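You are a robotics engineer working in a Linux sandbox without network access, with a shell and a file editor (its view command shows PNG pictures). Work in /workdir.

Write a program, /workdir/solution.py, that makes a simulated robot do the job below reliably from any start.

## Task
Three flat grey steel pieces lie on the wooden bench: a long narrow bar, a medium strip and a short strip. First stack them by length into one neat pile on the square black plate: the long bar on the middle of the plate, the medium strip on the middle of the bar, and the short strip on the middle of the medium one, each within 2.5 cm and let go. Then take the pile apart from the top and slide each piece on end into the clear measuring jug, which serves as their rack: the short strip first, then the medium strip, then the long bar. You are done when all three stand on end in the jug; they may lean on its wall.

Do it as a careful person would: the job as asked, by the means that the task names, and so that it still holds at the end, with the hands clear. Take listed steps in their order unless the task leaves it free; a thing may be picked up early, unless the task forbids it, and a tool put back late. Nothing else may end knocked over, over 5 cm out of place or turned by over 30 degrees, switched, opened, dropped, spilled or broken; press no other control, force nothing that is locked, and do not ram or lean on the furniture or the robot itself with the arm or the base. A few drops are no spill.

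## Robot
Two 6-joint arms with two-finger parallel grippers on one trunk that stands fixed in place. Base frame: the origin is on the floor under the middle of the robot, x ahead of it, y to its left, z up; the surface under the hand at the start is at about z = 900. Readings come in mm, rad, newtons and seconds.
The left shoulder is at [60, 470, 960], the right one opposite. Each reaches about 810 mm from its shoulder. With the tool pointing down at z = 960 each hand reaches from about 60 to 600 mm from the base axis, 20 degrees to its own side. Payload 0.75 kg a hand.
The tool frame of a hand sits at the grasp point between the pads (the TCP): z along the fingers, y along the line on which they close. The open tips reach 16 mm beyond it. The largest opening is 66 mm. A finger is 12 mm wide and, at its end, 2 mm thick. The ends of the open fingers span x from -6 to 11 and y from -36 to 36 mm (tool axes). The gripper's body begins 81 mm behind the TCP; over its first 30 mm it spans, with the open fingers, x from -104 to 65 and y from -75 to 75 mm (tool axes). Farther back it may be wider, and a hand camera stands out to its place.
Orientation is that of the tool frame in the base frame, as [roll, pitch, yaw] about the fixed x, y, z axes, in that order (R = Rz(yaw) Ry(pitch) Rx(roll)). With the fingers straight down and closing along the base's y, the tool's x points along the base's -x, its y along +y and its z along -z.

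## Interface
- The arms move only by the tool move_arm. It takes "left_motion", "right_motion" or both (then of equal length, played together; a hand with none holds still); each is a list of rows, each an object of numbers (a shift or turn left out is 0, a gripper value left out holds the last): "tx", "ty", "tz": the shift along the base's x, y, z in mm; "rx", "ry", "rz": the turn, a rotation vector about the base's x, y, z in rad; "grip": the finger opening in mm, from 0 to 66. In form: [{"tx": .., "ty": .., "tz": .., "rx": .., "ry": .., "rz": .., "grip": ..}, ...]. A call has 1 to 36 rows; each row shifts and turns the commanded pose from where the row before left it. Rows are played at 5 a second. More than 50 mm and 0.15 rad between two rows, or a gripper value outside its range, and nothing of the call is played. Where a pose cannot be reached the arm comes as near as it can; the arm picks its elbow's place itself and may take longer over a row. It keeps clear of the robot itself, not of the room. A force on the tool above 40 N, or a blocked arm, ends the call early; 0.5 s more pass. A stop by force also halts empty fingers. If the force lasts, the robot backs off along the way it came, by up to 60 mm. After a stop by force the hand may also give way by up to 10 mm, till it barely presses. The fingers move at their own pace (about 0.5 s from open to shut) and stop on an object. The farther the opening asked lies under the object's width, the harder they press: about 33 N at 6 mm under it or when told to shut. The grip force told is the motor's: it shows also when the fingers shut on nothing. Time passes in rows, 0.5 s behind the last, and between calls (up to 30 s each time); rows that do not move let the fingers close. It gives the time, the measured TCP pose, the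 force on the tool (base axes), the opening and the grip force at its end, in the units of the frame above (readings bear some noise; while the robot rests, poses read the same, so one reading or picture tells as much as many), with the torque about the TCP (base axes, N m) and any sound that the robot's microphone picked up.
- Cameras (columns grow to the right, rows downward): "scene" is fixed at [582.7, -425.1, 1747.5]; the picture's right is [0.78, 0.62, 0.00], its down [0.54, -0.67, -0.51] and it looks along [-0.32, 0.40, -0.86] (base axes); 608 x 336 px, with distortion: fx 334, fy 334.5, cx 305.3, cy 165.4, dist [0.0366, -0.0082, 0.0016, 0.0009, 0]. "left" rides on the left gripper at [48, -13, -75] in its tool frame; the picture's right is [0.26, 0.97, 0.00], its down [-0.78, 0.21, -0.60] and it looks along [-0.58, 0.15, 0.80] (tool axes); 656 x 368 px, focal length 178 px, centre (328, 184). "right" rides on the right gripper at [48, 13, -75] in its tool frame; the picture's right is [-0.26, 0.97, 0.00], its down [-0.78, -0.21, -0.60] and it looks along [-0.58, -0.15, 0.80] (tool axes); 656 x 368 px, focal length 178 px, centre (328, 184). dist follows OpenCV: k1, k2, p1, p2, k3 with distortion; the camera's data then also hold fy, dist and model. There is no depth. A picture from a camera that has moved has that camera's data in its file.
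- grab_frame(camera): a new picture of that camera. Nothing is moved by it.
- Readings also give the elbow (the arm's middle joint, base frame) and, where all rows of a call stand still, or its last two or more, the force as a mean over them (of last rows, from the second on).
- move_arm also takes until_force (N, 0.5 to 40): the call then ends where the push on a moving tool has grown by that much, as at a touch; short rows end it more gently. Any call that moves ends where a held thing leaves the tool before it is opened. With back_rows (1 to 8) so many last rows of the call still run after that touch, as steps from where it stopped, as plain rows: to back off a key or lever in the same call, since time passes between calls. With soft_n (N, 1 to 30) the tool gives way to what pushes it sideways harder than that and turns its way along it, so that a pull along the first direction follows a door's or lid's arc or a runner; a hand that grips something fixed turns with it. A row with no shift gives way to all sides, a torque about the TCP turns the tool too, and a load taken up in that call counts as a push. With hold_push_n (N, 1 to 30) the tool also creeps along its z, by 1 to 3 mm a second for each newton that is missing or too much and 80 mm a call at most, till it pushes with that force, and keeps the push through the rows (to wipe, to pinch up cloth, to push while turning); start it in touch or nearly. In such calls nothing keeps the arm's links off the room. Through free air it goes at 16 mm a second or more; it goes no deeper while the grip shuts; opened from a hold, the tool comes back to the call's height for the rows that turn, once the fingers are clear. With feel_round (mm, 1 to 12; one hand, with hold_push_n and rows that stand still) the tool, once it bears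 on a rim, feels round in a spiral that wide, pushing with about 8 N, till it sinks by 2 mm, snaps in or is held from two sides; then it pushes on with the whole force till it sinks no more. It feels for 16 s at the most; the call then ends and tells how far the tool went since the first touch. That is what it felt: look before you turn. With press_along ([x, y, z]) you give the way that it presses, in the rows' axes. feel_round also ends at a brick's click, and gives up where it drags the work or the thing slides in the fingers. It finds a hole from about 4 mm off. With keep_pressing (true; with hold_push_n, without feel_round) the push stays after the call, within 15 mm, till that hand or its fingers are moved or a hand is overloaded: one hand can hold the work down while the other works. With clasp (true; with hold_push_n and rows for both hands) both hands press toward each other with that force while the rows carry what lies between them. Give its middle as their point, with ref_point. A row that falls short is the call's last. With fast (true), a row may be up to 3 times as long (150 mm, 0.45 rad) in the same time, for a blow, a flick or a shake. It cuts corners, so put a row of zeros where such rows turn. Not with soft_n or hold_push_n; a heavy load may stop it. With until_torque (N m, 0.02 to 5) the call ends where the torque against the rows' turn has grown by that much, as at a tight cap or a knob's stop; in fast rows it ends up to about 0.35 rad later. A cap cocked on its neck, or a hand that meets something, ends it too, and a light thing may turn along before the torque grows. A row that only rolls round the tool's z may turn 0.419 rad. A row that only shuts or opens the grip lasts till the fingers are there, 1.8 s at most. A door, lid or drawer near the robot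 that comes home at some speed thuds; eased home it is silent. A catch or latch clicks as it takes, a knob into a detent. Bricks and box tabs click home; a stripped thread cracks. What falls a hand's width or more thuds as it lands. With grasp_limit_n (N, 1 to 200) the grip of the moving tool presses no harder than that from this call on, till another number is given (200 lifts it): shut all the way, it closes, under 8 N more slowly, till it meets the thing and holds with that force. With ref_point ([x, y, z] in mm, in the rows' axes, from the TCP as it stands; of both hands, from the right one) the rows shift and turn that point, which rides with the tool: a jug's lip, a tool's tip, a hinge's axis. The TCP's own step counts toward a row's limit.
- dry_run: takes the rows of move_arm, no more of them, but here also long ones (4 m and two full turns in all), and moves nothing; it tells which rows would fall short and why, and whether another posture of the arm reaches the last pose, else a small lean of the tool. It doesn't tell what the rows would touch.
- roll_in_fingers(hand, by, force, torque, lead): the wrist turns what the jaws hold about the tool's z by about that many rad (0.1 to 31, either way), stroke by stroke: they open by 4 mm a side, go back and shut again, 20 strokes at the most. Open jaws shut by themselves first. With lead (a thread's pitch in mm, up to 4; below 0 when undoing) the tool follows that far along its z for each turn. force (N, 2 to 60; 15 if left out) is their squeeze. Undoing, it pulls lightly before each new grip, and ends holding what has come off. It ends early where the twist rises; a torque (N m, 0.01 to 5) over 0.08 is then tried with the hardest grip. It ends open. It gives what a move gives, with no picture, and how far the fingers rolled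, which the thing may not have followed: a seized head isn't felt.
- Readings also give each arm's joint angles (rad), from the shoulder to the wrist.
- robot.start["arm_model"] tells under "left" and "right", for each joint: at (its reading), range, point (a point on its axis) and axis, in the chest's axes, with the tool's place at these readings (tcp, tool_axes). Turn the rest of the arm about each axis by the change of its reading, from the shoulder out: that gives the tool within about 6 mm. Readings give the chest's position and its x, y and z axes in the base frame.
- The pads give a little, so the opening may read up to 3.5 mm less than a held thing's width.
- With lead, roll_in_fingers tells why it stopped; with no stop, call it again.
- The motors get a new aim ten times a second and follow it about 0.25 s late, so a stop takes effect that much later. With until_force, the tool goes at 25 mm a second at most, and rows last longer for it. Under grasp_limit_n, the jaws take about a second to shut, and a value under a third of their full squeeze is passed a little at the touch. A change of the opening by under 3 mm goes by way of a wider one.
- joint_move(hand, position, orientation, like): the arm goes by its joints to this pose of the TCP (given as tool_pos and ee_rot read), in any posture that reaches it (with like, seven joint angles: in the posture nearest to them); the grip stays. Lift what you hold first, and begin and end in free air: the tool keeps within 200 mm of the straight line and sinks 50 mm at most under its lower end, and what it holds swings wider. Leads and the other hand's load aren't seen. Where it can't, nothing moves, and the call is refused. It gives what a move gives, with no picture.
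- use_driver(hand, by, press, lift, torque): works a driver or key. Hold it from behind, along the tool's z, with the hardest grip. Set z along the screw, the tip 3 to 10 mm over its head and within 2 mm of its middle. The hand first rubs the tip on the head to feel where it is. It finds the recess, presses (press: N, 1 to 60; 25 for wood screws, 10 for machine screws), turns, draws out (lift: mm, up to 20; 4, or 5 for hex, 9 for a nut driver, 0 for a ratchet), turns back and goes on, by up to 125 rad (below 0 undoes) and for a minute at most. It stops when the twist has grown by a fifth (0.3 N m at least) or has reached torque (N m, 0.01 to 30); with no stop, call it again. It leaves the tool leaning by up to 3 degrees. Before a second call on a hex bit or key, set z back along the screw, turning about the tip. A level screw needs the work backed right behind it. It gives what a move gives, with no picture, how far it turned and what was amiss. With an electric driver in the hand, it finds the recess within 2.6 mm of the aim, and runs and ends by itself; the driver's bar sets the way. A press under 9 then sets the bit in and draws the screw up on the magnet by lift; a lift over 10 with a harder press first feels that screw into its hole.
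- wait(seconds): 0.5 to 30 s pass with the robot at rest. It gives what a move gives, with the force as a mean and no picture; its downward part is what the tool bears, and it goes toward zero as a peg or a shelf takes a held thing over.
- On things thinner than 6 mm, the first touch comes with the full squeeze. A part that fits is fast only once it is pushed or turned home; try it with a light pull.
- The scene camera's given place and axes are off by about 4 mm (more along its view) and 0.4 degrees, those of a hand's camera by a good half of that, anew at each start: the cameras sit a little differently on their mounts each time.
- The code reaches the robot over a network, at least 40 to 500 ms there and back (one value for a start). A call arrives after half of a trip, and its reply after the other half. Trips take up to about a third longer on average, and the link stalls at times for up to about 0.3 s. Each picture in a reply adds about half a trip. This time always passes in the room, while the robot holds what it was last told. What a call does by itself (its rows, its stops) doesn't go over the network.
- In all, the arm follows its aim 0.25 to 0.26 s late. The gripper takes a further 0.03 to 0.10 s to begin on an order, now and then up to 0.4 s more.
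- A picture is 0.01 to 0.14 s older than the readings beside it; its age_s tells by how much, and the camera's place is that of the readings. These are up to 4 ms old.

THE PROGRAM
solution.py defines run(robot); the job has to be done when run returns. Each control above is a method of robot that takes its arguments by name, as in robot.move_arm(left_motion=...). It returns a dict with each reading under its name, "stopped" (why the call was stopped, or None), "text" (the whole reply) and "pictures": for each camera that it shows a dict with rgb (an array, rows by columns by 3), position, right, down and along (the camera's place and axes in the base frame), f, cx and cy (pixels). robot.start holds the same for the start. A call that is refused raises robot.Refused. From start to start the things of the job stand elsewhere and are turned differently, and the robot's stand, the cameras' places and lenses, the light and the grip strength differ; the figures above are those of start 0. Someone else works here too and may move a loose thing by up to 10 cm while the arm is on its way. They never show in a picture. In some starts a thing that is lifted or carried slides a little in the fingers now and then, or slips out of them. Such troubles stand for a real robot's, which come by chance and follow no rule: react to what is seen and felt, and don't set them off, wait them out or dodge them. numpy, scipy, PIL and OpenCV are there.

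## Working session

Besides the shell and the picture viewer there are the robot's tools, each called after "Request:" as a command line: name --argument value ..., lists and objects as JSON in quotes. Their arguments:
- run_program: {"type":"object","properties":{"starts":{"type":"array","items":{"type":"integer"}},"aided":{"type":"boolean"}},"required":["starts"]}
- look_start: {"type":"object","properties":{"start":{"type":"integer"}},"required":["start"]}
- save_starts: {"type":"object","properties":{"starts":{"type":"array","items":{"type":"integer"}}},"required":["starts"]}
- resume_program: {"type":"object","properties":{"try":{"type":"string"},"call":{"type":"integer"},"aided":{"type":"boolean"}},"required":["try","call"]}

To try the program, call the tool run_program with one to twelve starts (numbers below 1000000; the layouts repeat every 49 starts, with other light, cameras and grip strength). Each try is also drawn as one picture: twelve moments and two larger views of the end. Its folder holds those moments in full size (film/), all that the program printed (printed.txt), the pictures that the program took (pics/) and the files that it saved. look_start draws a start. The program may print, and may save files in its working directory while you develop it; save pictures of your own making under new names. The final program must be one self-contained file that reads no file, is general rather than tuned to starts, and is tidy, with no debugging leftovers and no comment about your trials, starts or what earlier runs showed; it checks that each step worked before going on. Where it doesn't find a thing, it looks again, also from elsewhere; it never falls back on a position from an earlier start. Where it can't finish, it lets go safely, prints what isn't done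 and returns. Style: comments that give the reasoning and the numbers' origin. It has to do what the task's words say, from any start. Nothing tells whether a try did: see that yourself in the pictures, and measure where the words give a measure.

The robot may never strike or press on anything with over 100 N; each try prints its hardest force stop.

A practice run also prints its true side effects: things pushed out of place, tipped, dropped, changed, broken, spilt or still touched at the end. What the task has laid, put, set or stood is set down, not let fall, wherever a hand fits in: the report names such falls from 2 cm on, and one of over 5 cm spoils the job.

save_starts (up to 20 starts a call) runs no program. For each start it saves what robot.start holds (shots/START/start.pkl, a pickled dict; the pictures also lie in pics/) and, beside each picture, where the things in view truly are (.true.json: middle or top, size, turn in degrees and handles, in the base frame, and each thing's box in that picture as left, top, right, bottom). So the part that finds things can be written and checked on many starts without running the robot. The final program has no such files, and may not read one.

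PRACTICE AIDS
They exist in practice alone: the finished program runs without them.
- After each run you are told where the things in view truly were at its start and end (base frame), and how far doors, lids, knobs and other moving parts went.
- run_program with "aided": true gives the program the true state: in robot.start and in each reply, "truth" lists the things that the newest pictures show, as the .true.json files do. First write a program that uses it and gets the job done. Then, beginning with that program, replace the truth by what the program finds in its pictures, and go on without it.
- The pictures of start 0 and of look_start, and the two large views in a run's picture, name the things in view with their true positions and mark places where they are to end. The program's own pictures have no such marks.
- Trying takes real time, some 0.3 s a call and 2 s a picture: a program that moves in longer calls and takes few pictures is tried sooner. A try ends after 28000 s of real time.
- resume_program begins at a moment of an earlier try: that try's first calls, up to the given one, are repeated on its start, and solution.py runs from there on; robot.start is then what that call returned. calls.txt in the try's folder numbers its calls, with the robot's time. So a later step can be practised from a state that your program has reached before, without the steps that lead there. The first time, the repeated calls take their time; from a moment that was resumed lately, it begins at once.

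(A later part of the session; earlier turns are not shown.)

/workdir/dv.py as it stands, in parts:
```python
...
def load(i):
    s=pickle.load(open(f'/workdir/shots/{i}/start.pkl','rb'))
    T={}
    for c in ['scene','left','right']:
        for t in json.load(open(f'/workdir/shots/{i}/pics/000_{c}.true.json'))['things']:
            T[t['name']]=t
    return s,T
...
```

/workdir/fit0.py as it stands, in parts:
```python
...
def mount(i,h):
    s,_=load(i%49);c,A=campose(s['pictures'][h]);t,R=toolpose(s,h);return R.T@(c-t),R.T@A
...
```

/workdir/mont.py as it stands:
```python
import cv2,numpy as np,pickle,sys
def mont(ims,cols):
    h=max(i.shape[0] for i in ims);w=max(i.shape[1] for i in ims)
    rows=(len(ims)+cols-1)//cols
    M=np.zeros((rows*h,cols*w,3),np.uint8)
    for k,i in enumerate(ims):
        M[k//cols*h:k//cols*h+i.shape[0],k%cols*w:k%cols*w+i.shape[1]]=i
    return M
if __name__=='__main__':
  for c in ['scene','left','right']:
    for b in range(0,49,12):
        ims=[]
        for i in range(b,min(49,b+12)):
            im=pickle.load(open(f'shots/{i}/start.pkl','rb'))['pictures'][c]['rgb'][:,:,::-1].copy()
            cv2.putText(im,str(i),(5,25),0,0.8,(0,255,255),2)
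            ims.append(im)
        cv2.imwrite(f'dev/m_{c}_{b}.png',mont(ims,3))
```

View /workdir/dev/m_scene_0.png

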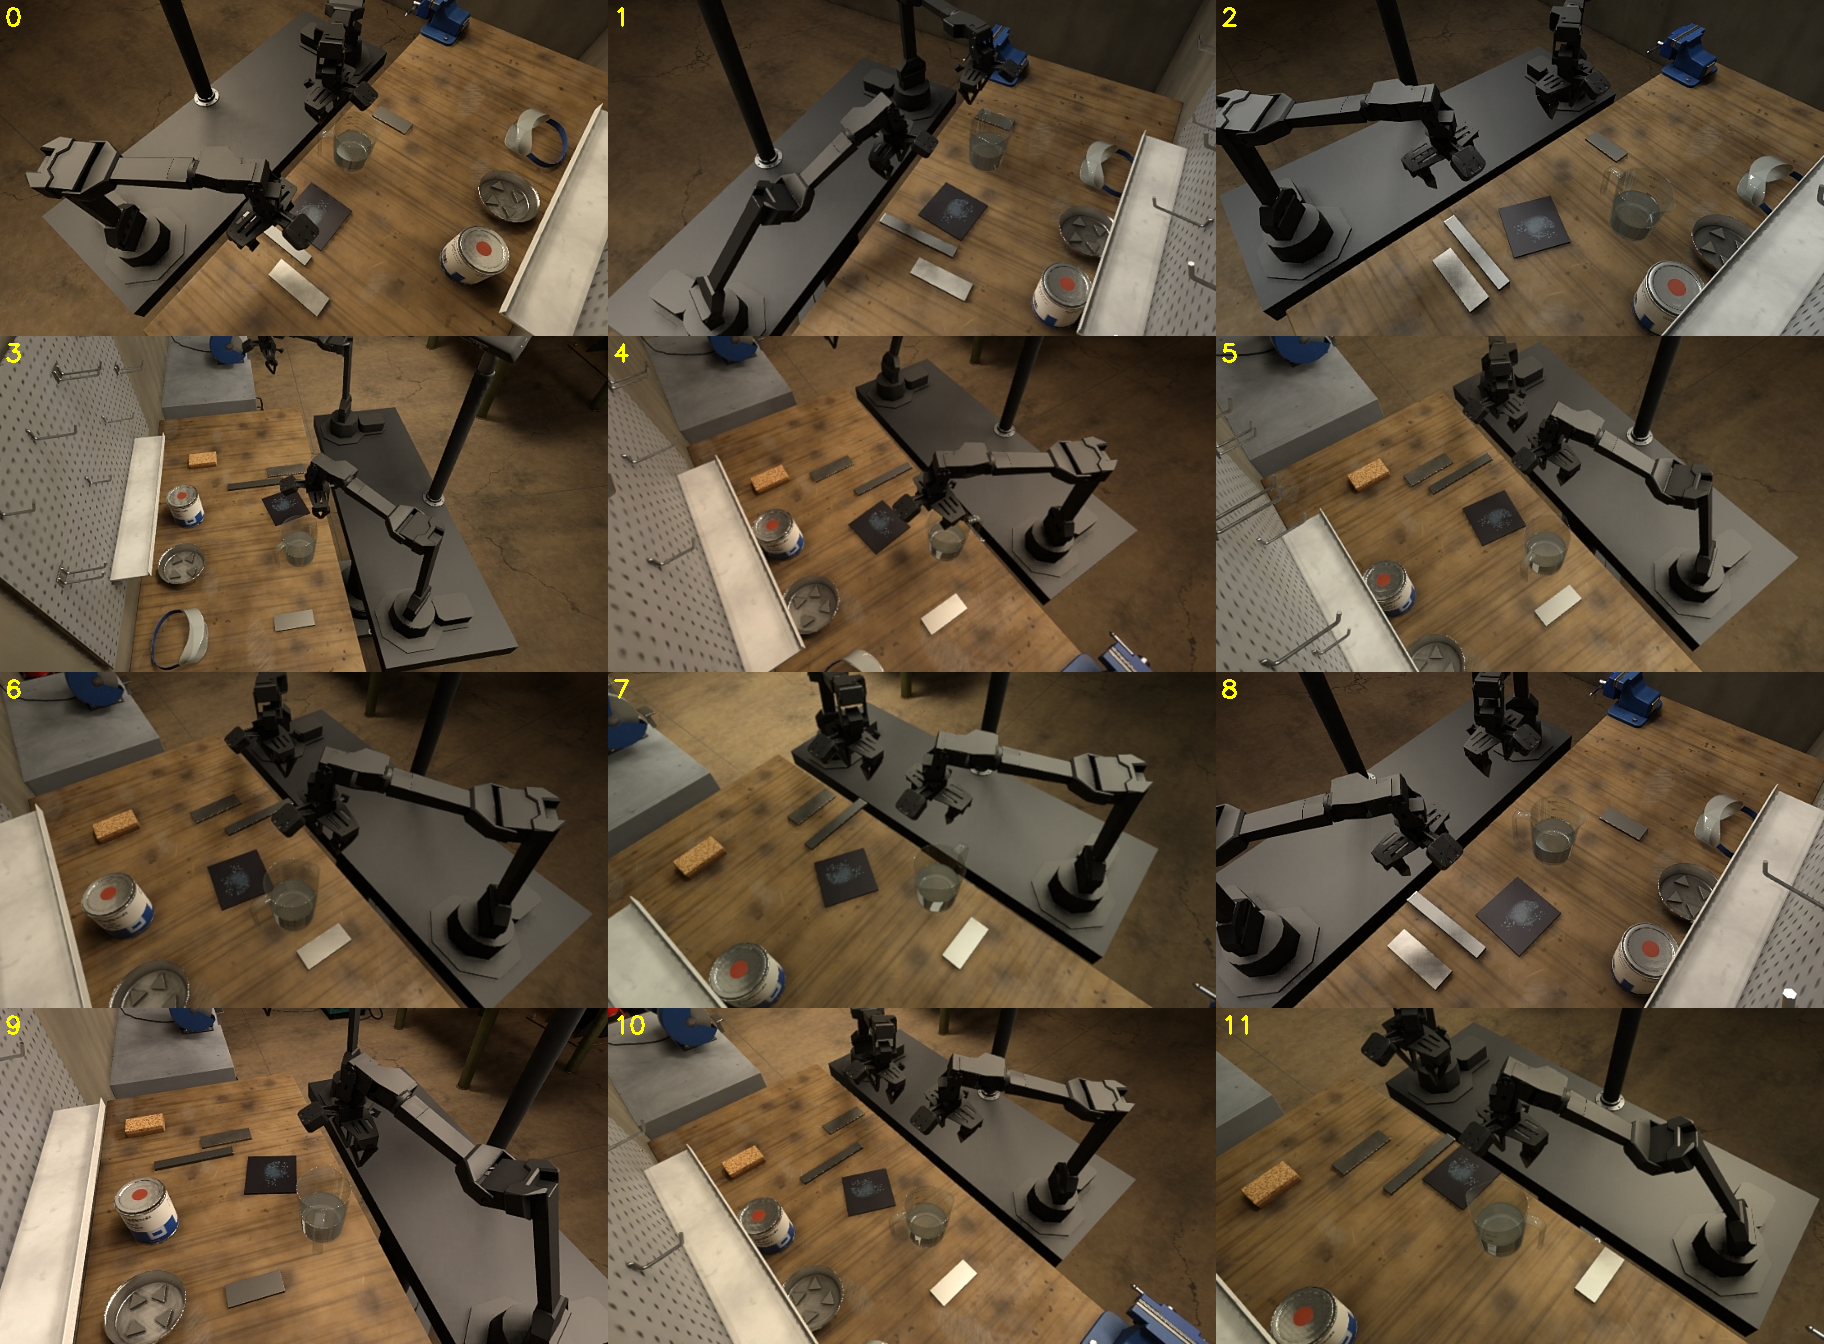

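View /workdir/runs/009_start13/film.png

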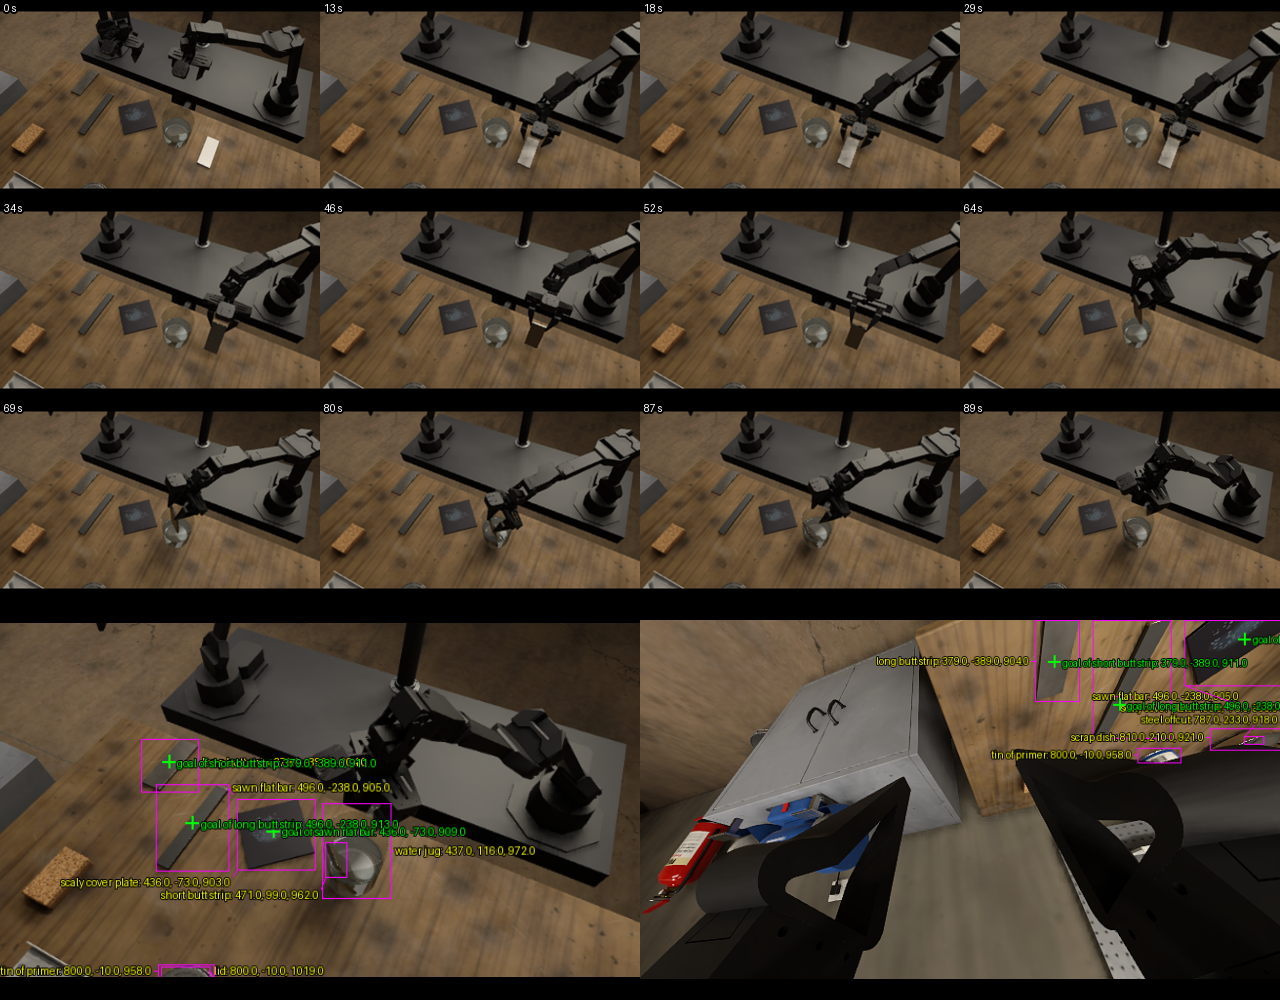

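```bash
cd /workdir; ls runs/009_start13 runs/009_start13/*/; cat runs/009_start13/printed.txt | cut -c1-220; python3 -c "
from dv import *
s,T=load(13)
print(s.keys());print(s['arm_model']['left']);print(s['text'][:1500])
for k,v in T.items(): print(v)
"
```

```text
runs/009_start13:
calls.txt
film
film.png
log.pkl
pics
printed.txt
solution.py

runs/009_start13/film/:
00_0s.png
01_13s.png
02_18s.png
03_29s.png
04_34s.png
05_46s.png
06_52s.png
07_64s.png
08_69s.png
09_80s.png
10_87s.png
11_89s.png

runs/009_start13/pics/:
000_left.json
000_left.png
000_right.json
000_right.png
000_scene.json
000_scene.png
003_left.json
003_left.png
033_left.json
033_left.png
046_left.json
046_left.png
054_left.json
054_left.png
063_left.json
063_left.png
067_left.json
067_left.png
075_left.json
075_left.png
088_left.json
088_left.png
091_left.json
091_left.png
093_left.json
093_left.png
094_scene.json
094_scene.png
pre settled 6 [ 2.2 -0.8  1.1]
touch [928.8 926.2 923.5 921.1 919.5 919.3 919.3] [-3.6, -2.6, 21.4]
up settled 10 [-1.4  0.9 -1.7]
close p=[407.6 252.7 920.6] F=[3.1, -2.1, 0.6] w=49.9 ff=21.4 
closed     c_tool=[-35.2   3.1  34.5] dist=45.2 beta=60.2 tilt=0 z=[900.0, 908.0] w=49.9 ff=21.4
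lift       c_tool=[-30.    3.5  43.6] dist=46.4 beta=47.1 tilt=14 z=[900.0, 939.0] w=49.8 ff=21.1
lift       c_tool=[ 2.2  4.  61.4] dist=49.4 beta=2.1 tilt=59 z=[934.0, 1042.0] w=49.6 ff=21.6
lim20      c_tool=[ 2.2  3.4 60.8] dist=48.8 beta=2.1 tilt=58 z=[936.0, 1044.0] w=49.6 ff=21.6
lim14      c_tool=[16.2  3.2 61.2] dist=50.7 beta=-14.0 tilt=75 z=[926.0, 1045.0] w=49.6 ff=13.7
lim10      c_tool=[16.4  3.8 61.2] dist=50.8 beta=-14.1 tilt=75 z=[927.0, 1046.0] w=49.9 ff=11.0
lim8       c_tool=[18.1  3.6 60.6] dist=50.6 beta=-16.1 tilt=77 z=[927.0, 1047.0] w=49.9 ff=8.5
tilt35     c_tool=[27.1  3.7 59.5] dist=52.8 beta=-26.0 tilt=77 z=[930.0, 1048.0] w=49.9 ff=8.9
tilt45     c_tool=[35.   3.3 56.2] dist=54.0 beta=-35.1 tilt=76 z=[929.0, 1048.0] w=49.9 ff=8.2
tilt55     c_tool=[41.5  4.9 51.2] dist=54.2 beta=-43.7 tilt=75 z=[930.0, 1049.0] w=49.6 ff=9.3
firm       c_tool=[43.4  4.  50.5] dist=55.1 beta=-45.6 tilt=77 z=[930.0, 1049.0] w=49.7 ff=21.3
vert       c_tool=[44.   3.2 50.4] dist=55.4 beta=-46.1 tilt=90 z=[1082.0, 1203.0] w=49.7 ff=21.0
back       c_tool=[46.5  2.3 49.2] dist=56.5 beta=-48.8 tilt=96 z=[1061.0, 1182.0] w=49.7 ff=21.5
z1180 p=[ 467.1  100.7 1180.8] F=[-19.4, 16.0, -22.4] w=49.7 ff=21.9 
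           c_tool=[46.2  1.9 48.8] dist=56.0 beta=-48.9 tilt=96 z=[1054.0, 1174.0] w=49.7 ff=21.9
    water [436.0, 116.0, 972.0] yaw 176.0 tilt 0 [900.0, 1045.0]
z1120 p=[ 466.9   99.9 1121.1] F=[19.6, -16.7, 6.3] w=49.7 ff=21.1 
           c_tool=[46.8  2.5 48.7] dist=56.4 beta=-49.3 tilt=96 z=[994.0, 1115.0] w=49.7 ff=21.1
    water [436.0, 116.0, 972.0] yaw 176.0 tilt 0 [900.0, 1045.0]
z1070 p=[ 464.9  100.7 1074.9] F=[-8.4, 6.9, -12.7] w=49.7 ff=21.4 
           c_tool=[46.4  2.1 48.7] dist=56.1 beta=-49.1 tilt=96 z=[948.0, 1068.0] w=49.7 ff=21.4
    water [436.0, 116.0, 972.0] yaw 176.0 tilt 0 [900.0, 1045.0]
z1045 p=[ 467.   101.  1042.7] F=[-9.5, 8.1, -6.2] w=49.7 ff=21.1 
           c_tool=[46.7  1.9 48.4] dist=56.1 beta=-49.5 tilt=96 z=[916.0, 1036.0] w=49.7 ff=21.1
    water [436.0, 116.0, 972.0] yaw 176.0 tilt 0 [900.0, 1045.0]
z1035 p=[ 465.9   99.2 1032.5] F=[5.0, -3.6, 3.1] w=49.7 ff=21.3 
           c_tool=[46.   2.3 48.6] dist=55.7 beta=-48.9 tilt=96 z=[906.0, 1026.0] w=49.7 ff=21.3
    water [436.0, 116.0, 972.0] yaw 176.0 tilt 0 [900.0, 1045.0]
z1028 p=[ 467.3   98.8 1030.6] F=[4.5, -6.0, 5.3] w=49.7 ff=21.4 
           c_tool=[47.6  1.9 47.4] dist=56.2 beta=-50.9 tilt=97 z=[904.0, 1024.0] w=49.7 ff=21.4
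    water [436.0, 116.0, 972.0] yaw 176.0 tilt 0 [900.0, 1045.0]
open p=[ 466.4   97.8 1030.6] F=[4.4, -5.3, 2.4] w=57.4 ff=0.1 
    short [471.0, 99.0, 962.0] yaw -46.0 tilt 110 [904.0, 1019.0]
    short [471.0, 99.0, 962.0] yaw -46.0 tilt 110 [904.0, 1019.0]
    water [437.0, 116.0, 972.0] yaw 176.0 tilt 0 [900.0, 1045.0]
dict_keys(['stopped', 'text', 'clock', 'left_tool_pos', 'left_ee_rot', 'left_contact_force', 'left_wrist_torque', 'left_gripper_width', 'left_finger_force', 'left_joint angles', 'left_elbow', 'right_tool_pos', 'right_ee_rot', 'right_contact_force', 'right_wrist_torque', 'right_gripper_width', 'right_finger_force', 'right_joint angles', 'right_elbow', 'chest position', 'chest axes', 'pictures', 'arm_model'])
{'at': [1.06064, 0.35744, 0.0, 0.98105, -0.00035, 1.81706, 1.05924], 'range': [[-3.05433, 3.05433], [-1.81514, 1.22173], [0.0, 0.0], [0.03491, 3.10669], [-3.05433, 3.05433], [-1.8326, 2.19911], [-3.05433, 3.05433]], 'point': [[60.0, 470.0, -48.1], [60.0, 470.0, 0.0], [60.0, 470.0, 0.0], [138.5, 329.7, 260.2], [233.5, 159.9, 306.2], [281.1, 74.9, 329.3], [280.4, 76.2, 224.5]], 'axis': [[0.0, 0.0, -1.0], [0.8727, 0.4883, 0.0], [0.0, 0.0, 0.0], [0.8727, 0.4883, 0.0], [-0.4752, 0.8492, -0.2302], [0.8726, 0.4884, 0.0004], [0.0065, -0.0124, 0.9999]], 'slides': [False, False, False, False, False, False, False], 'tcp': [279.8, 77.4, 129.5], 'tool_axes': [[-1.0, 0.0005, 0.0057], [0.0006, 0.9999, 0.0124], [-0.0057, 0.0124, -0.9999]]}
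clock: 0.0
left_tool_pos: [279.7, 77.4, 1089.5]
left_ee_rot: [3.129, -0.005, -3.142]
left_contact_force: [-0.2, -1.0, -0.4]
left_wrist_torque: [-0.02, -0.01, 0.01]
left_gripper_width: 65.9
left_finger_force: 0.1
left_joint angles: [1.061, 0.358, 0.0, 0.981, 0.0, 1.817, 1.059]
left_elbow: [139.0, 330.4, 1219.7]
right_tool_pos: [304.0, -181.9, 1090.1]
right_ee_rot: [-3.133, -0.009, -3.14]
right_contact_force: [0.0, 0.5, -0.5]
right_wrist_torque: [-0.01, 0.05, 0.01]
right_gripper_width: 65.7
right_finger_force: 0.2
right_joint angles: [0.867, 0.075, 0.0, 1.377, 0.002, 1.702, 0.866]
right_elbow: [112.0, -404.9, 1252.2]
chest position: [0.0, 0.0, 959.9]
chest axes: [[1.0, 0.0, 0.0], [0.0, 1.0, 0.0], [0.0, 0.0, 1.0]]
{'name': 'sawn flat bar', 'centre': [496.0, -238.0, 905.0], 'size': [220.0, 30.0, 10.0], 'yaw': -180.0, 'tilt': 0, 'foot_top_z': [900.0, 910.0], 'box': [296, 157, 343, 241]}
{'name': 'scaly cover plate', 'centre': [436.0, -73.0, 903.0], 'size': [140.0, 140.0, 6.0], 'yaw': -138.0, 'tilt': 0, 'foot_top_z': [900.0, 906.0], 'box': [349, 100, 456, 204]}
{'name': 'long butt strip', 'centre': [379.0, -389.0, 904.0], 'size': [150.0, 50.0, 8.0], 'yaw': -180.0, 'tilt': 0, 'foot_top_z': [900.0, 908.0], 'box': [179, 135, 246, 209]}
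{'name': 'short butt strip', 'centre': [453.0, 253.0, 904.0], 'size': [120.0, 50.0, 8.0], 'yaw': -180.0, 'tilt': 0, 'foot_top_z': [900.0, 908.0], 'box': [617, 73, 656, 130]}
{'name': 'jug', 'top': [451.0, 115.0, 904.0], 'size': [72.0, 72.0], 'yaw': 176.0}
{'name': 'water jug', 'centre': [436.0, 116.0, 972.0], 'size': [173.0, 120.0, 145.0], 'yaw': 176.0, 'tilt': 0, 'foot_top_z': [900.0, 1045.0], 'handles': [[356.0, 121.0, 980.0]], 'box': [498, 70, 656, 146]}
{'name': 'right fitting bench drawer', 'centre': [498.0, -179.0, 778.0], 'handles': [[316.0, -179.0, 798.0]], 'moves': 'slides', 'axis': [-1.0, 0.0, 0.0], 'now': 0.0, 'shut_open': [0.0, 415.0]}
```

```bash
cd /workdir; python3 -c "
from dv import *
import glob
fs=sorted(glob.glob('runs/009_start13/pics/*left.png'))[1:10]
cv2.imwrite('dev/a.png',mont([cv2.imread(f) for f in fs],3))
for i in range(49):
    s,T=load(i)
    print(i,[(n[:4],int(t['centre'][0]-max(t['size'][:2])/2),int(t['centre'][1]),int(t['foot_top_z'][1])) for n,t in T.items() if n in('tin of primer','scrap dish','safety goggles','sanding block','lid') and t['centre'][0]-max(t['size'][:2])/2<690],end='; ')
print(json.load(open('shots/13/pics/000_left.json')))
"
```

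```text
0 [('sand', 645, -467, 930)]; 1 [('safe', 678, 400, 976)]; 2 []; 3 []; 4 [('scra', 685, 260, 942), ('safe', 678, 500, 976)]; 5 []; 6 []; 7 []; 8 []; 9 []; 10 []; 11 []; 12 []; 13 []; 14 []; 15 []; 16 []; 17 []; 18 []; 19 []; 20 []; 21 []; 22 []; 23 []; 24 []; 25 []; 26 []; 27 []; 28 []; 29 []; 30 []; 31 []; 32 []; 33 []; 34 []; 35 []; 36 []; 37 []; 38 []; 39 []; 40 []; 41 []; 42 []; 43 []; 44 []; 45 []; 46 []; 47 []; 48 []; {'position': [233.3, 63.9, 1165.0], 'right': [-0.2556, 0.9666, 0.0134], 'down': [0.7785, 0.1975, 0.5958], 'along': [0.5732, 0.1628, -0.8031], 'f': 177.9, 'cx': 328.0, 'cy': 184.0, 'age_s': 0.112}
```

View /workdir/dev/a.png

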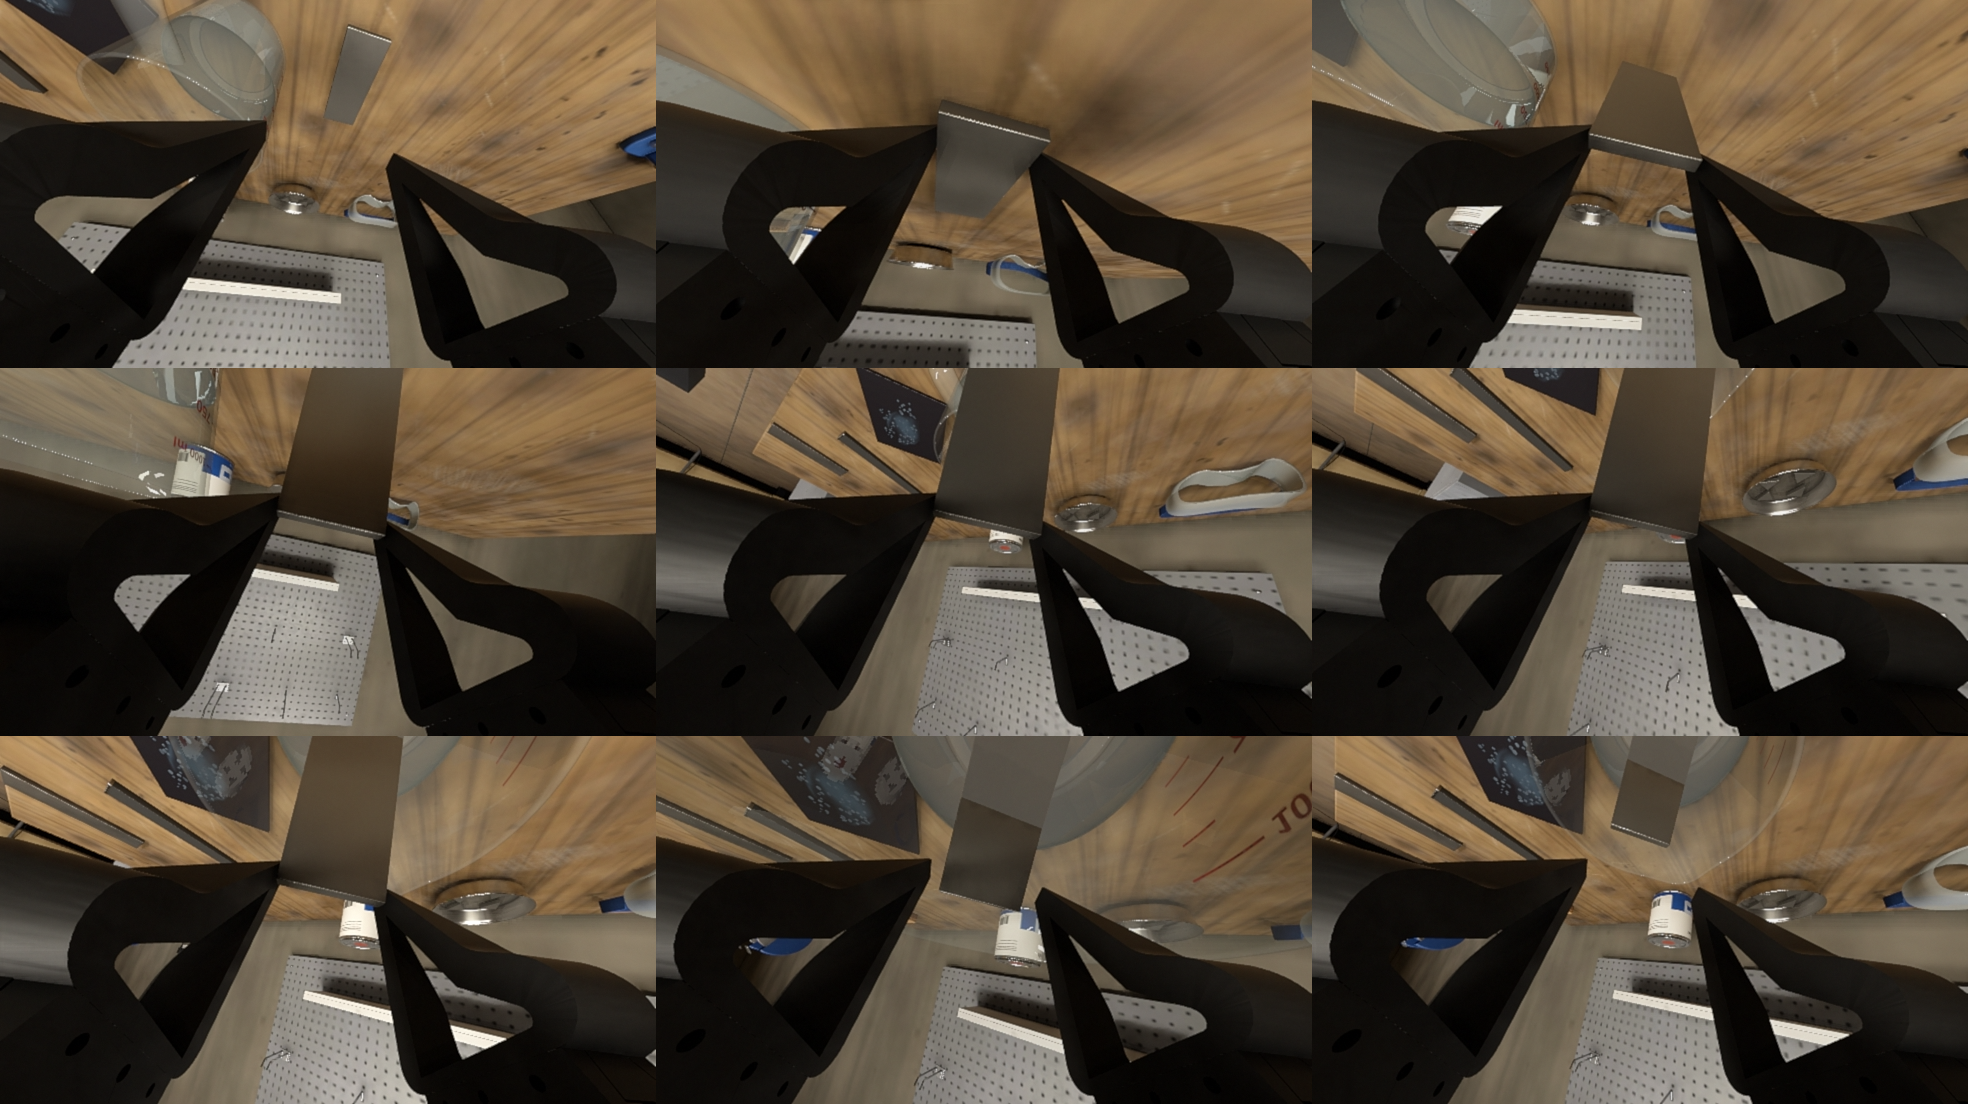

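```bash
cd /workdir; python3 fit1.py | grep -E "all|base" | cut -c1-200; python3 -c "
import pickle,numpy as np
np.set_printoptions(precision=1,suppress=True,linewidth=200)
o=pickle.load(open('dev/cal.pkl','rb'))
for k in [(0,'left'),(13,'right'),(27,'left')]:
  print(k)
  for r in o[k]:
    if r['n']>200: print(r['t'].round(),r['x'][:3],np.degrees(r['x'][3:]),r['sd'][:3].max().round(1))
"
```

```text
0 left joint+mount+base  rms 2.7 0.29 off [ 0.2  0.5 -0.1 -1.4 -0.5  0.5]   
0 left all               rms 2.5 0.29 off [ 0.2  0.1  1.6 -1.4 -0.7  0.5] [ 2.4  1.4 -1.2] [-0.5  0.8  3.1] [ 0.6 -7.  -0.5 14.7]
0 right joint+mount+base  rms 1.6 0.29 off [ 2.1 -0.3 -0.  -5.9  0.8  1.3]   
0 right all               rms 1.6 0.28 off [ 2.2 -0.5 -0.6 -5.8  0.8  1.3] [-2.3  1.4  1.4] [ 5.8  5.  -4.5] [ 0.5  3.1  4.1 -5.3]
4 left joint+mount+base  rms 1.6 0.21 off [ 0.   0.3 -0.1 -0.8  0.2  0. ]   
4 left all               rms 1.6 0.21 off [-0.1  0.5 -0.1 -0.8  0.2 -0.1] [0.2 2.3 0.2] [-2.8 -2.5  3.6] [-0.4 -0.3 -9.8 -7.2]
4 right joint+mount+base  rms 1.0 0.14 off [-0.4  0.7 -0.7  1.2 -1.3  3.9]   
4 right all               rms 1.0 0.13 off [-0.3  1.1 -0.9  1.2 -1.2  4. ] [ 1.2  1.7 -1. ] [-9.3 -6.3  0.3] [-0.8  0.2 -9.  -7.2]
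13 left joint+mount+base  rms 2.3 0.18 off [-0.3 -0.4  0.7 -0.   0.3  0.1]   
13 left all               rms 2.2 0.18 off [-0.1 -0.9 -0.1 -0.1  0.3  0.3] [-4.8 -0.8  2.3] [ 1.2  2.  -0.4] [  1.3   4.  -15.3 -15.9]
13 right joint+mount+base  rms 2.6 0.24 off [ 0.   0.5  0.  -0.2 -2.2  0.9]   
13 right all               rms 2.5 0.25 off [ 0.1  0.3 -1.1 -0.3 -2.3  1. ] [ 1.6  0.7 -1.3] [-9.4 -2.2  2.6] [ 0.6  5.6 -9.6 -1.8]
27 left joint+mount+base  rms 2.0 0.26 off [-0.8  0.3 -0.1  2.1  1.2  3.4]   
27 left all               rms 2.0 0.26 off [-0.8  0.3 -0.7  2.1  1.3  3.4] [ 2.3  2.3 -3.5] [-2.8 10.   7.2] [ 0.   2.6 -2.1 -7. ]
27 right joint+mount+base  rms 1.4 0.24 off [-0.9  0.2 -0.6  2.8 -2.9 -1.6]   
27 right all               rms 1.4 0.23 off [-0.9  0.4 -0.9  2.7 -3.1 -1.6] [-1.3  2.  -0.2] [-15.9  -7.9   0.2] [-0.3  0.5 -8.5  6.6]
(0, 'left')
[ 236.   72. 1189.] [0.6 4.8 0.7] [-0.7 -1.7 -0. ] 2.8
[ 454.  250. 1163.] [  7.    1.8 -10.1] [0.8 0.8 0.3] 7.3
[ 266.   52. 1135.] [3.2 3.  5.2] [ 0.4 -0.7  0.5] 4.0
[ 332.   21. 1126.] [1.5 2.  0.6] [-0.1 -1.4  0.4] 1.9
[ 341.   97. 1179.] [ 6.8  4.  -1.4] [ 0.4 -0.2  0.7] 6.5
[ 412.  243. 1176.] [-0.1  5.2 -5. ] [ 1.  -0.1  1.1] 7.7
[ 420.  208. 1193.] [ 5.4  3.5 -7.3] [0.6 0.2 0.9] 7.3
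[ 227.  267. 1180.] [1.8 0.7 0.9] [ 0.9 -0.6  0.7] 4.5
[ 230.   54. 1179.] [-0.2  2.   8.1] [-0.  -0.9  0.5] 2.7
[ 367.   80. 1150.] [ 8.9  4.3 -0.4] [0.3 0.1 0.3] 5.2
[ 329.   23. 1172.] [3.5 2.3 2.3] [ 0.3 -0.7  0.7] 3.0
[ 253.  118. 1163.] [3.  6.6 5.3] [ 0.3 -0.4 -0. ] 4.0
(13, 'right')
[ 323. -134. 1109.] [-4.8  2.3 -0.1] [ 1.5 -1.5 -1.1] 1.6
[ 277. -173. 1158.] [-6.4  5.4  0.8] [ 1.4 -1.5 -0.5] 2.3
[ 300. -375. 1170.] [-3.9 -3.6  1.7] [ 1.  -1.5 -2. ] 3.4
[ 313. -197. 1175.] [-6.3  4.2  1. ] [ 1.3 -1.7 -1.1] 3.8
[ 347.  -87. 1120.] [-5.4  7.2  0.4] [ 1.2 -1.8 -0.1] 1.4
[ 367. -344. 1156.] [ 3.4 -3.8  0.7] [ 0.5 -0.3 -2. ] 4.1
[ 276. -390. 1203.] [-6.6 -2.3  3.8] [ 0.5 -1.5 -2.4] 5.4
[ 291. -167. 1128.] [-8.   3.7  0.7] [ 1.7 -1.4 -0.4] 1.9
[ 398. -148. 1130.] [-3.6  0.7  0.9] [ 1.7 -1.4 -1.4] 2.3
[ 428. -210. 1154.] [-3.7  1.   1.5] [ 1.  -1.5 -2. ] 3.7
[ 388. -433. 1200.] [ 3.3 -8.1 10.4] [-0.3 -0.1 -2. ] 7.5
[ 217. -198. 1199.] [-10.2   7.8  -1. ] [ 1.4 -1.5  0.2] 2.4
(27, 'left')
[ 385.   76. 1146.] [-6.3 16.4  3.4] [-2.2  2.6  3.2] 2.1
[ 315.  139. 1182.] [-8.5 15.9 -0.2] [-1.9  2.8  3.7] 2.6
[ 410.  222. 1184.] [-0.6 13.  11.6] [-1.1  3.7  2.5] 4.1
[ 467.  324. 1171.] [-3.5 14.4 13.9] [-2.1  3.2  2.4] 9.4
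[ 439.  311. 1194.] [-3.4 13.9 11. ] [-1.9  3.3  2. ] 5.5
[ 368.   94. 1182.] [-4.2 13.1  7.9] [-0.7  3.1  3.1] 3.2
[ 483.  269. 1175.] [-1.3 14.1 11.2] [-1.8  3.4  2.1] 7.0
[ 421.  377. 1185.] [-8.4 13.5 10.2] [-3.1  2.7  2.5] 7.0
[ 522.  374. 1142.] [-1.8 17.5 11.5] [-2.8  3.1  1.9] 6.2
[ 423.  269. 1115.] [-7.1 12.6  5.9] [-2.9  3.   3.4] 6.2
[ 450.  420. 1171.] [-3.7 16.4 10.4] [-2.8  3.1  1.9] 7.8
[ 272.  128. 1158.] [-9.4 16.9 -0.8] [-1.7  2.   4. ] 2.3
```

```bash
mkdir -p /workdir/src && cd /workdir && cat > src/p1.py <<'EOF'
"""Stack three steel pieces on the plate, then stand them on end in the jug.

Units are mm and rad in the robot's base frame; a pose is a 4 x 4 matrix.

The arms' readings are off by millimetres and degrees, so every picture is used twice: the edges
of the things correct both their places and a model of those errors (class World). All motion is
planned in true poses and turned into readings at the last moment (class Hand).

The pieces are too flat to be gripped from the side and too heavy to be held level by one end.
So each is pinched near one end, that end is raised, and the piece swivels between the fingertips
under its own weight until it hangs; then it is clamped and lowered to the jug's floor.
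"""
import itertools

import cv2
import numpy as np
from scipy.optimize import linprog
from scipy.spatial.transform import Rotation

DEG = np.pi / 180
UP = np.array([0.0, 0.0, 1.0])
BENCH = 900.0
# The part of the bench that is searched (x from, x to, y from, y to): all that the arms can reach.
AREA = (200.0, 780.0, -620.0, 620.0)

BAR, MEDIUM, SHORT, PLATE, JUG = "long bar", "medium strip", "short strip", "plate", "jug"
PIECES = (BAR, MEDIUM, SHORT)
THINGS = PIECES + (PLATE, JUG)
# Length, width and thickness.
SIZE = {BAR: (220, 30, 10), MEDIUM: (150, 50, 8), SHORT: (120, 50, 8), PLATE: (140, 140, 6)}
# The jug is a cone; its handle and its spout stand out on opposite sides.
JUG_FLOOR, JUG_RIM, WATER_LEVEL = 904.0, 1045.0, 955.0
FOOT_RADIUS, RIM_RADIUS, HANDLE_REACH, SPOUT_REACH = 49.0, 60.0, 101.0, 72.0

OPEN = 66.0
# Cross-sections of a finger: tool z, x from and to, and from and to outward of the pad's plane.
FINGER = np.array([[16, -6, 11, 0, 3], [-42, -14, 22, 3, 23], [-55, -17, 28, 5, 26],
                   [-66, -17, 26, 5, 26], [-70, -17, 22, 5, 26], [-100, -30, 21, 5, 26]], float)


class Stuck(Exception):
    """A step cannot be done as things stand; the text says why."""


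# ---------------------------------------------------------------------------------- geometry

def turn(axis, angle):
    """Rotation matrices about axis 0, 1 or 2, for any array of angles."""
    angle = np.asarray(angle, float)
    i, j = (axis + 1) % 3, (axis + 2) % 3
    R = np.zeros(angle.shape + (3, 3))
    R[..., axis, axis] = 1
    R[..., i, i] = R[..., j, j] = np.cos(angle)
    R[..., j, i] = np.sin(angle)
    R[..., i, j] = -R[..., j, i]
    return R


def pose(R, p):
    p = np.asarray(p, float)
    T = np.zeros(np.broadcast_shapes(R.shape[:-2], p.shape[:-1]) + (4, 4))
    T[..., :3, :3], T[..., :3, 3], T[..., 3, 3] = R, p, 1
    return T


def carry(T, points):
    """Points (k, 3) given in the frames T (..., 4, 4), as (..., k, 3) in the outer frame."""
    return points @ np.swapaxes(T[..., :3, :3], -1, -2) + T[..., None, :3, 3]


def nudged(T, twist):
    """T shifted by twist[:3] and turned about its own origin by twist[3:], in the outer axes."""
    R = cv2.Rodrigues(np.array(twist[3:], float))[0]
    return pose(R @ T[..., :3, :3], T[..., :3, 3] + twist[:3])


def shifted(T, shift):
    return pose(T[..., :3, :3], T[..., :3, 3] + shift)


def heading(yaw):
    yaw = np.asarray(yaw, float)
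    return np.stack([np.cos(yaw), np.sin(yaw), 0 * yaw], -1)


def wrap(angle, period=2 * np.pi):
    return (angle + period / 2) % period - period / 2


def length(vectors):
    return np.sqrt((np.asarray(vectors) ** 2).sum(-1))


def grid(*axes):
    """All combinations of the values given, as one flat array for each axis."""
    return [a.ravel() for a in np.meshgrid(*[np.asarray(a, float) for a in axes], indexing="ij")]


def block(x, y, z, counts=(2, 2, 2)):
    """Points that fill a box given by its three ranges."""
    return np.stack(grid(*[np.linspace(*r, n) for r, n in zip((x, y, z), counts)]), -1)


def body(name, counts=(2, 2, 2), grown=0.0):
    """Points of a flat thing in its own frame, which lies in its middle with x along it."""
    return block(*[(-s / 2 - grown, s / 2 + grown) for s in SIZE[name]], counts)


def hand_pose(point, yaw, tilt, anchor=(0.0, 0.0, 0.0)):
    """The tool pose that has the tool point `anchor` at `point`.

    The fingers close level and across the heading `yaw`; they point down and, by `tilt`, ahead.
    """
    R = turn(2, yaw) @ turn(1, -np.asarray(tilt)) @ np.diag([-1.0, 1.0, -1.0])
    return pose(R, point - (R @ np.asarray(anchor, float)[..., None])[..., 0])


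def yaw_and_tilt(T):
    return np.arctan2(-T[..., 0, 1], T[..., 1, 1]), np.arctan2(-T[..., 2, 0], -T[..., 2, 2])


def finger_sections(opening, side):
    """The corners of one finger's cross-sections, in the tool frame."""
    return np.array([[[x, side * (opening / 2 + y), z] for x in (x0, x1) for y in (y0, y1)]
                     for z, x0, x1, y0, y1 in FINGER])


def tip_height(T):
    """The height of the fingertips' lowest corner."""
    return carry(T, np.array([[FINGER[0, 1], 0, FINGER[0, 0]], [FINGER[0, 2], 0, FINGER[0, 0]]]))[..., 2].min(-1)


class Arm:
    """The kinematics of an arm: waist, rise of the upper arm, elbow, roll, wrist bend, spin."""

    TOOL_ON_LINK = np.array([[0.0, 0, 1], [0, 1, 0], [-1, 0, 0]])

    def __init__(self, side, start):
        model = start["arm_model"][side]
        points = np.array(model["point"], float)
        self.side = side
        self.shoulder = points[1] + start["chest position"]
        self.upper, self.fore = length(points[3] - points[1]), length(points[5] - points[3])
        self.hand = length(np.array(model["tcp"]) - points[5])
        self.mount = np.linalg.inv(self.reading(start)) @ camera_pose(start["pictures"][side])

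    def reading(self, reply):
        R = Rotation.from_euler("xyz", reply[self.side + "_ee_rot"]).as_matrix()
        return pose(R, reply[self.side + "_tool_pos"])

    def bearing(self, point):
        return np.arctan2(point[..., 1] - self.shoulder[1], point[..., 0] - self.shoulder[0])

    def wrist(self, T):
        return T[..., :3, 3] - self.hand * T[..., :3, 2]

    def elbow(self, q):
        return self.shoulder + self.upper * (turn(2, q[..., 0]) @ turn(1, -q[..., 1]))[..., 0]

    def joints(self, T):
        """Joint angles for tool poses; a wrist out of reach gives a straight elbow."""
        to_wrist = self.wrist(T) - self.shoulder
        span, a, b = length(to_wrist), self.upper, self.fore
        waist = np.arctan2(to_wrist[..., 1], to_wrist[..., 0])
        rise = (np.arcsin(to_wrist[..., 2] / span)
                + np.arccos(np.clip((a * a + span ** 2 - b * b) / (2 * a * span), -1, 1)))
        elbow = np.arccos(np.clip((span ** 2 - a * a - b * b) / (2 * a * b), -1, 1))
        M = turn(1, rise - elbow) @ turn(2, -waist) @ T[..., :3, :3] @ self.TOOL_ON_LINK.T
        return np.stack([waist, rise, elbow, np.arctan2(M[..., 1, 0], -M[..., 2, 0]),
                         np.arccos(np.clip(M[..., 0, 0], -1, 1)),
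                         np.arctan2(M[..., 0, 1], M[..., 0, 2])], -1)

    def tool(self, q):
        fore = turn(2, q[..., 0]) @ turn(1, q[..., 2] - q[..., 1])
        link = fore @ turn(0, q[..., 3]) @ turn(1, q[..., 4]) @ turn(0, q[..., 5])
        return pose(link @ self.TOOL_ON_LINK,
                    self.elbow(q) + self.fore * fore[..., 0] + self.hand * link[..., 0])


def camera_pose(data):
    left, _, right = np.linalg.svd(np.array([data["right"], data["down"], data["along"]], float).T)
    return pose(left @ right, data["position"])


class Held:
    """A piece between the fingertips, which leaves it three freedoms in the pads' plane.

    `swing` is the angle from the fingers' direction to the piece's far end, toward the camera's
    side; `ahead` and `above` place the piece's middle from the fingertips, along it and across it.
    """

    TIPS = np.array([5.0, 0.0, 13.0])

    def __init__(self, name, swing, ahead, above):
        self.name, self.swing, self.ahead, self.above = name, swing, ahead, above
        R = turn(1, np.asarray(swing) - np.pi / 2) @ np.diag([1.0, -1.0, -1.0])
        R = R @ np.diag([1.0, -1.0, -1.0]) @ np.diag([1.0, 1.0, 1.0])
        along, normal = R[..., 0], -R[..., 2]
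        along = np.stack([np.sin(swing), 0 * swing, np.cos(swing)], -1)
        normal = np.stack([-np.cos(swing), 0 * swing, np.sin(swing)], -1)
        axes = np.stack([along, np.cross(normal, along), normal], -1)
        self.frame = pose(axes, self.TIPS + along * np.asarray(ahead)[..., None]
                          + normal * np.asarray(above)[..., None])

    @classmethod
    def between(cls, name, tool, piece):
        """The hold of fingers at the pose `tool` on a piece at the pose `piece`."""
        relative = np.linalg.inv(tool) @ piece
        along = relative[:3, 0] * np.sign(relative[1, 1])
        offset = relative[:3, 3] - cls.TIPS
        return cls(name, np.arctan2(along[0], along[2]), offset @ along, offset @ relative[:3, 2])

    @property
    def foot(self):
        """The middle of the far end, in the tool frame."""
        return self.frame[:3, 3] + self.frame[:3, 0] * SIZE[self.name][0] / 2
EOF
python3 - <<'EOF'
import re
s=open('/workdir/src/p1.py').read()
a=s.index("        R = turn(1, np.asarray(swing)");b=s.index("        along = np.stack([np.sin(swing)")
open('/workdir/src/p1.py','w').write(s[:a]+s[b:])
EOF
cat > ft.py <<'EOF'
"""finger silhouette fit over all start pictures"""
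exec(open('src/p1.py').read())
from dv import load,mont
from fit0 import samp
from scipy.optimize import least_squares
np.set_printoptions(precision=2,suppress=True,linewidth=200)
ims=[]
for h in('left','right'):
    acc=0
    for i in range(49):
        s,_=load(i);a=Arm(h,s);T=a.reading(s);q=a.joints(T)
        if i<2: print(np.abs(a.tool(q)-T).max(),np.degrees(q),np.degrees(s[h+'_joint angles']),a.mount[:3,3],s['pictures'][h]['f'])
        p=s['pictures'][h]
        if i in(0,1,2):
            im=cv2.resize((255*(p['rgb'][:,:,::-1]/255.)**.55).astype(np.uint8)[90:250,200:460],None,fx=2.4,fy=2.4,interpolation=cv2.INTER_CUBIC)
            for sd in(-1,1):
                P=carry(np.linalg.inv(a.mount),finger_sections(s[h+'_gripper_width'],sd)[:2].reshape(-1,3));uv=(P[:,:2]/P[:,2:]*p['f']+[p['cx']-200,p['cy']-90]+.5)*2.4-.5
                for j,k in((0,4),(1,5),(2,6),(3,7),(0,2),(2,3)): cv2.line(im,tuple(uv[j].round().astype(int).tolist()),tuple(uv[k].round().astype(int).tolist()),(0,255,0),1)
            ims.append(im)
cv2.imwrite('dev/a.png',mont(ims,3))
EOF
python3 ft.py
```

```text
2.2737367544323206e-13 [-62.02  47.87  28.13   0.01 110.62 -61.92] [ 61.99  30.83   0.    39.42   0.   110.58  61.88] [ 48.21 -12.05 -75.54] 177.9
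2.2737367544323206e-13 [-25.4   86.55  81.75   0.02  95.38 -25.3 ] [25.38 -7.68  0.   92.88 -0.11 95.51 25.32] [ 47.26 -13.43 -75.24] 177.9
5.684341886080802e-14 [30.29 78.4  72.35  0.13 96.56 30.21] [30.31  0.4   0.   83.48  0.11 96.6  30.19] [ 47.86  10.88 -75.6 ] 177.9
1.0658141036401503e-14 [ 62.96  36.37   6.96   0.06 120.19  62.89] [ 62.91  42.91   0.    17.19   0.11 120.72  62.91] [ 47.51  14.7  -75.74] 177.9
```

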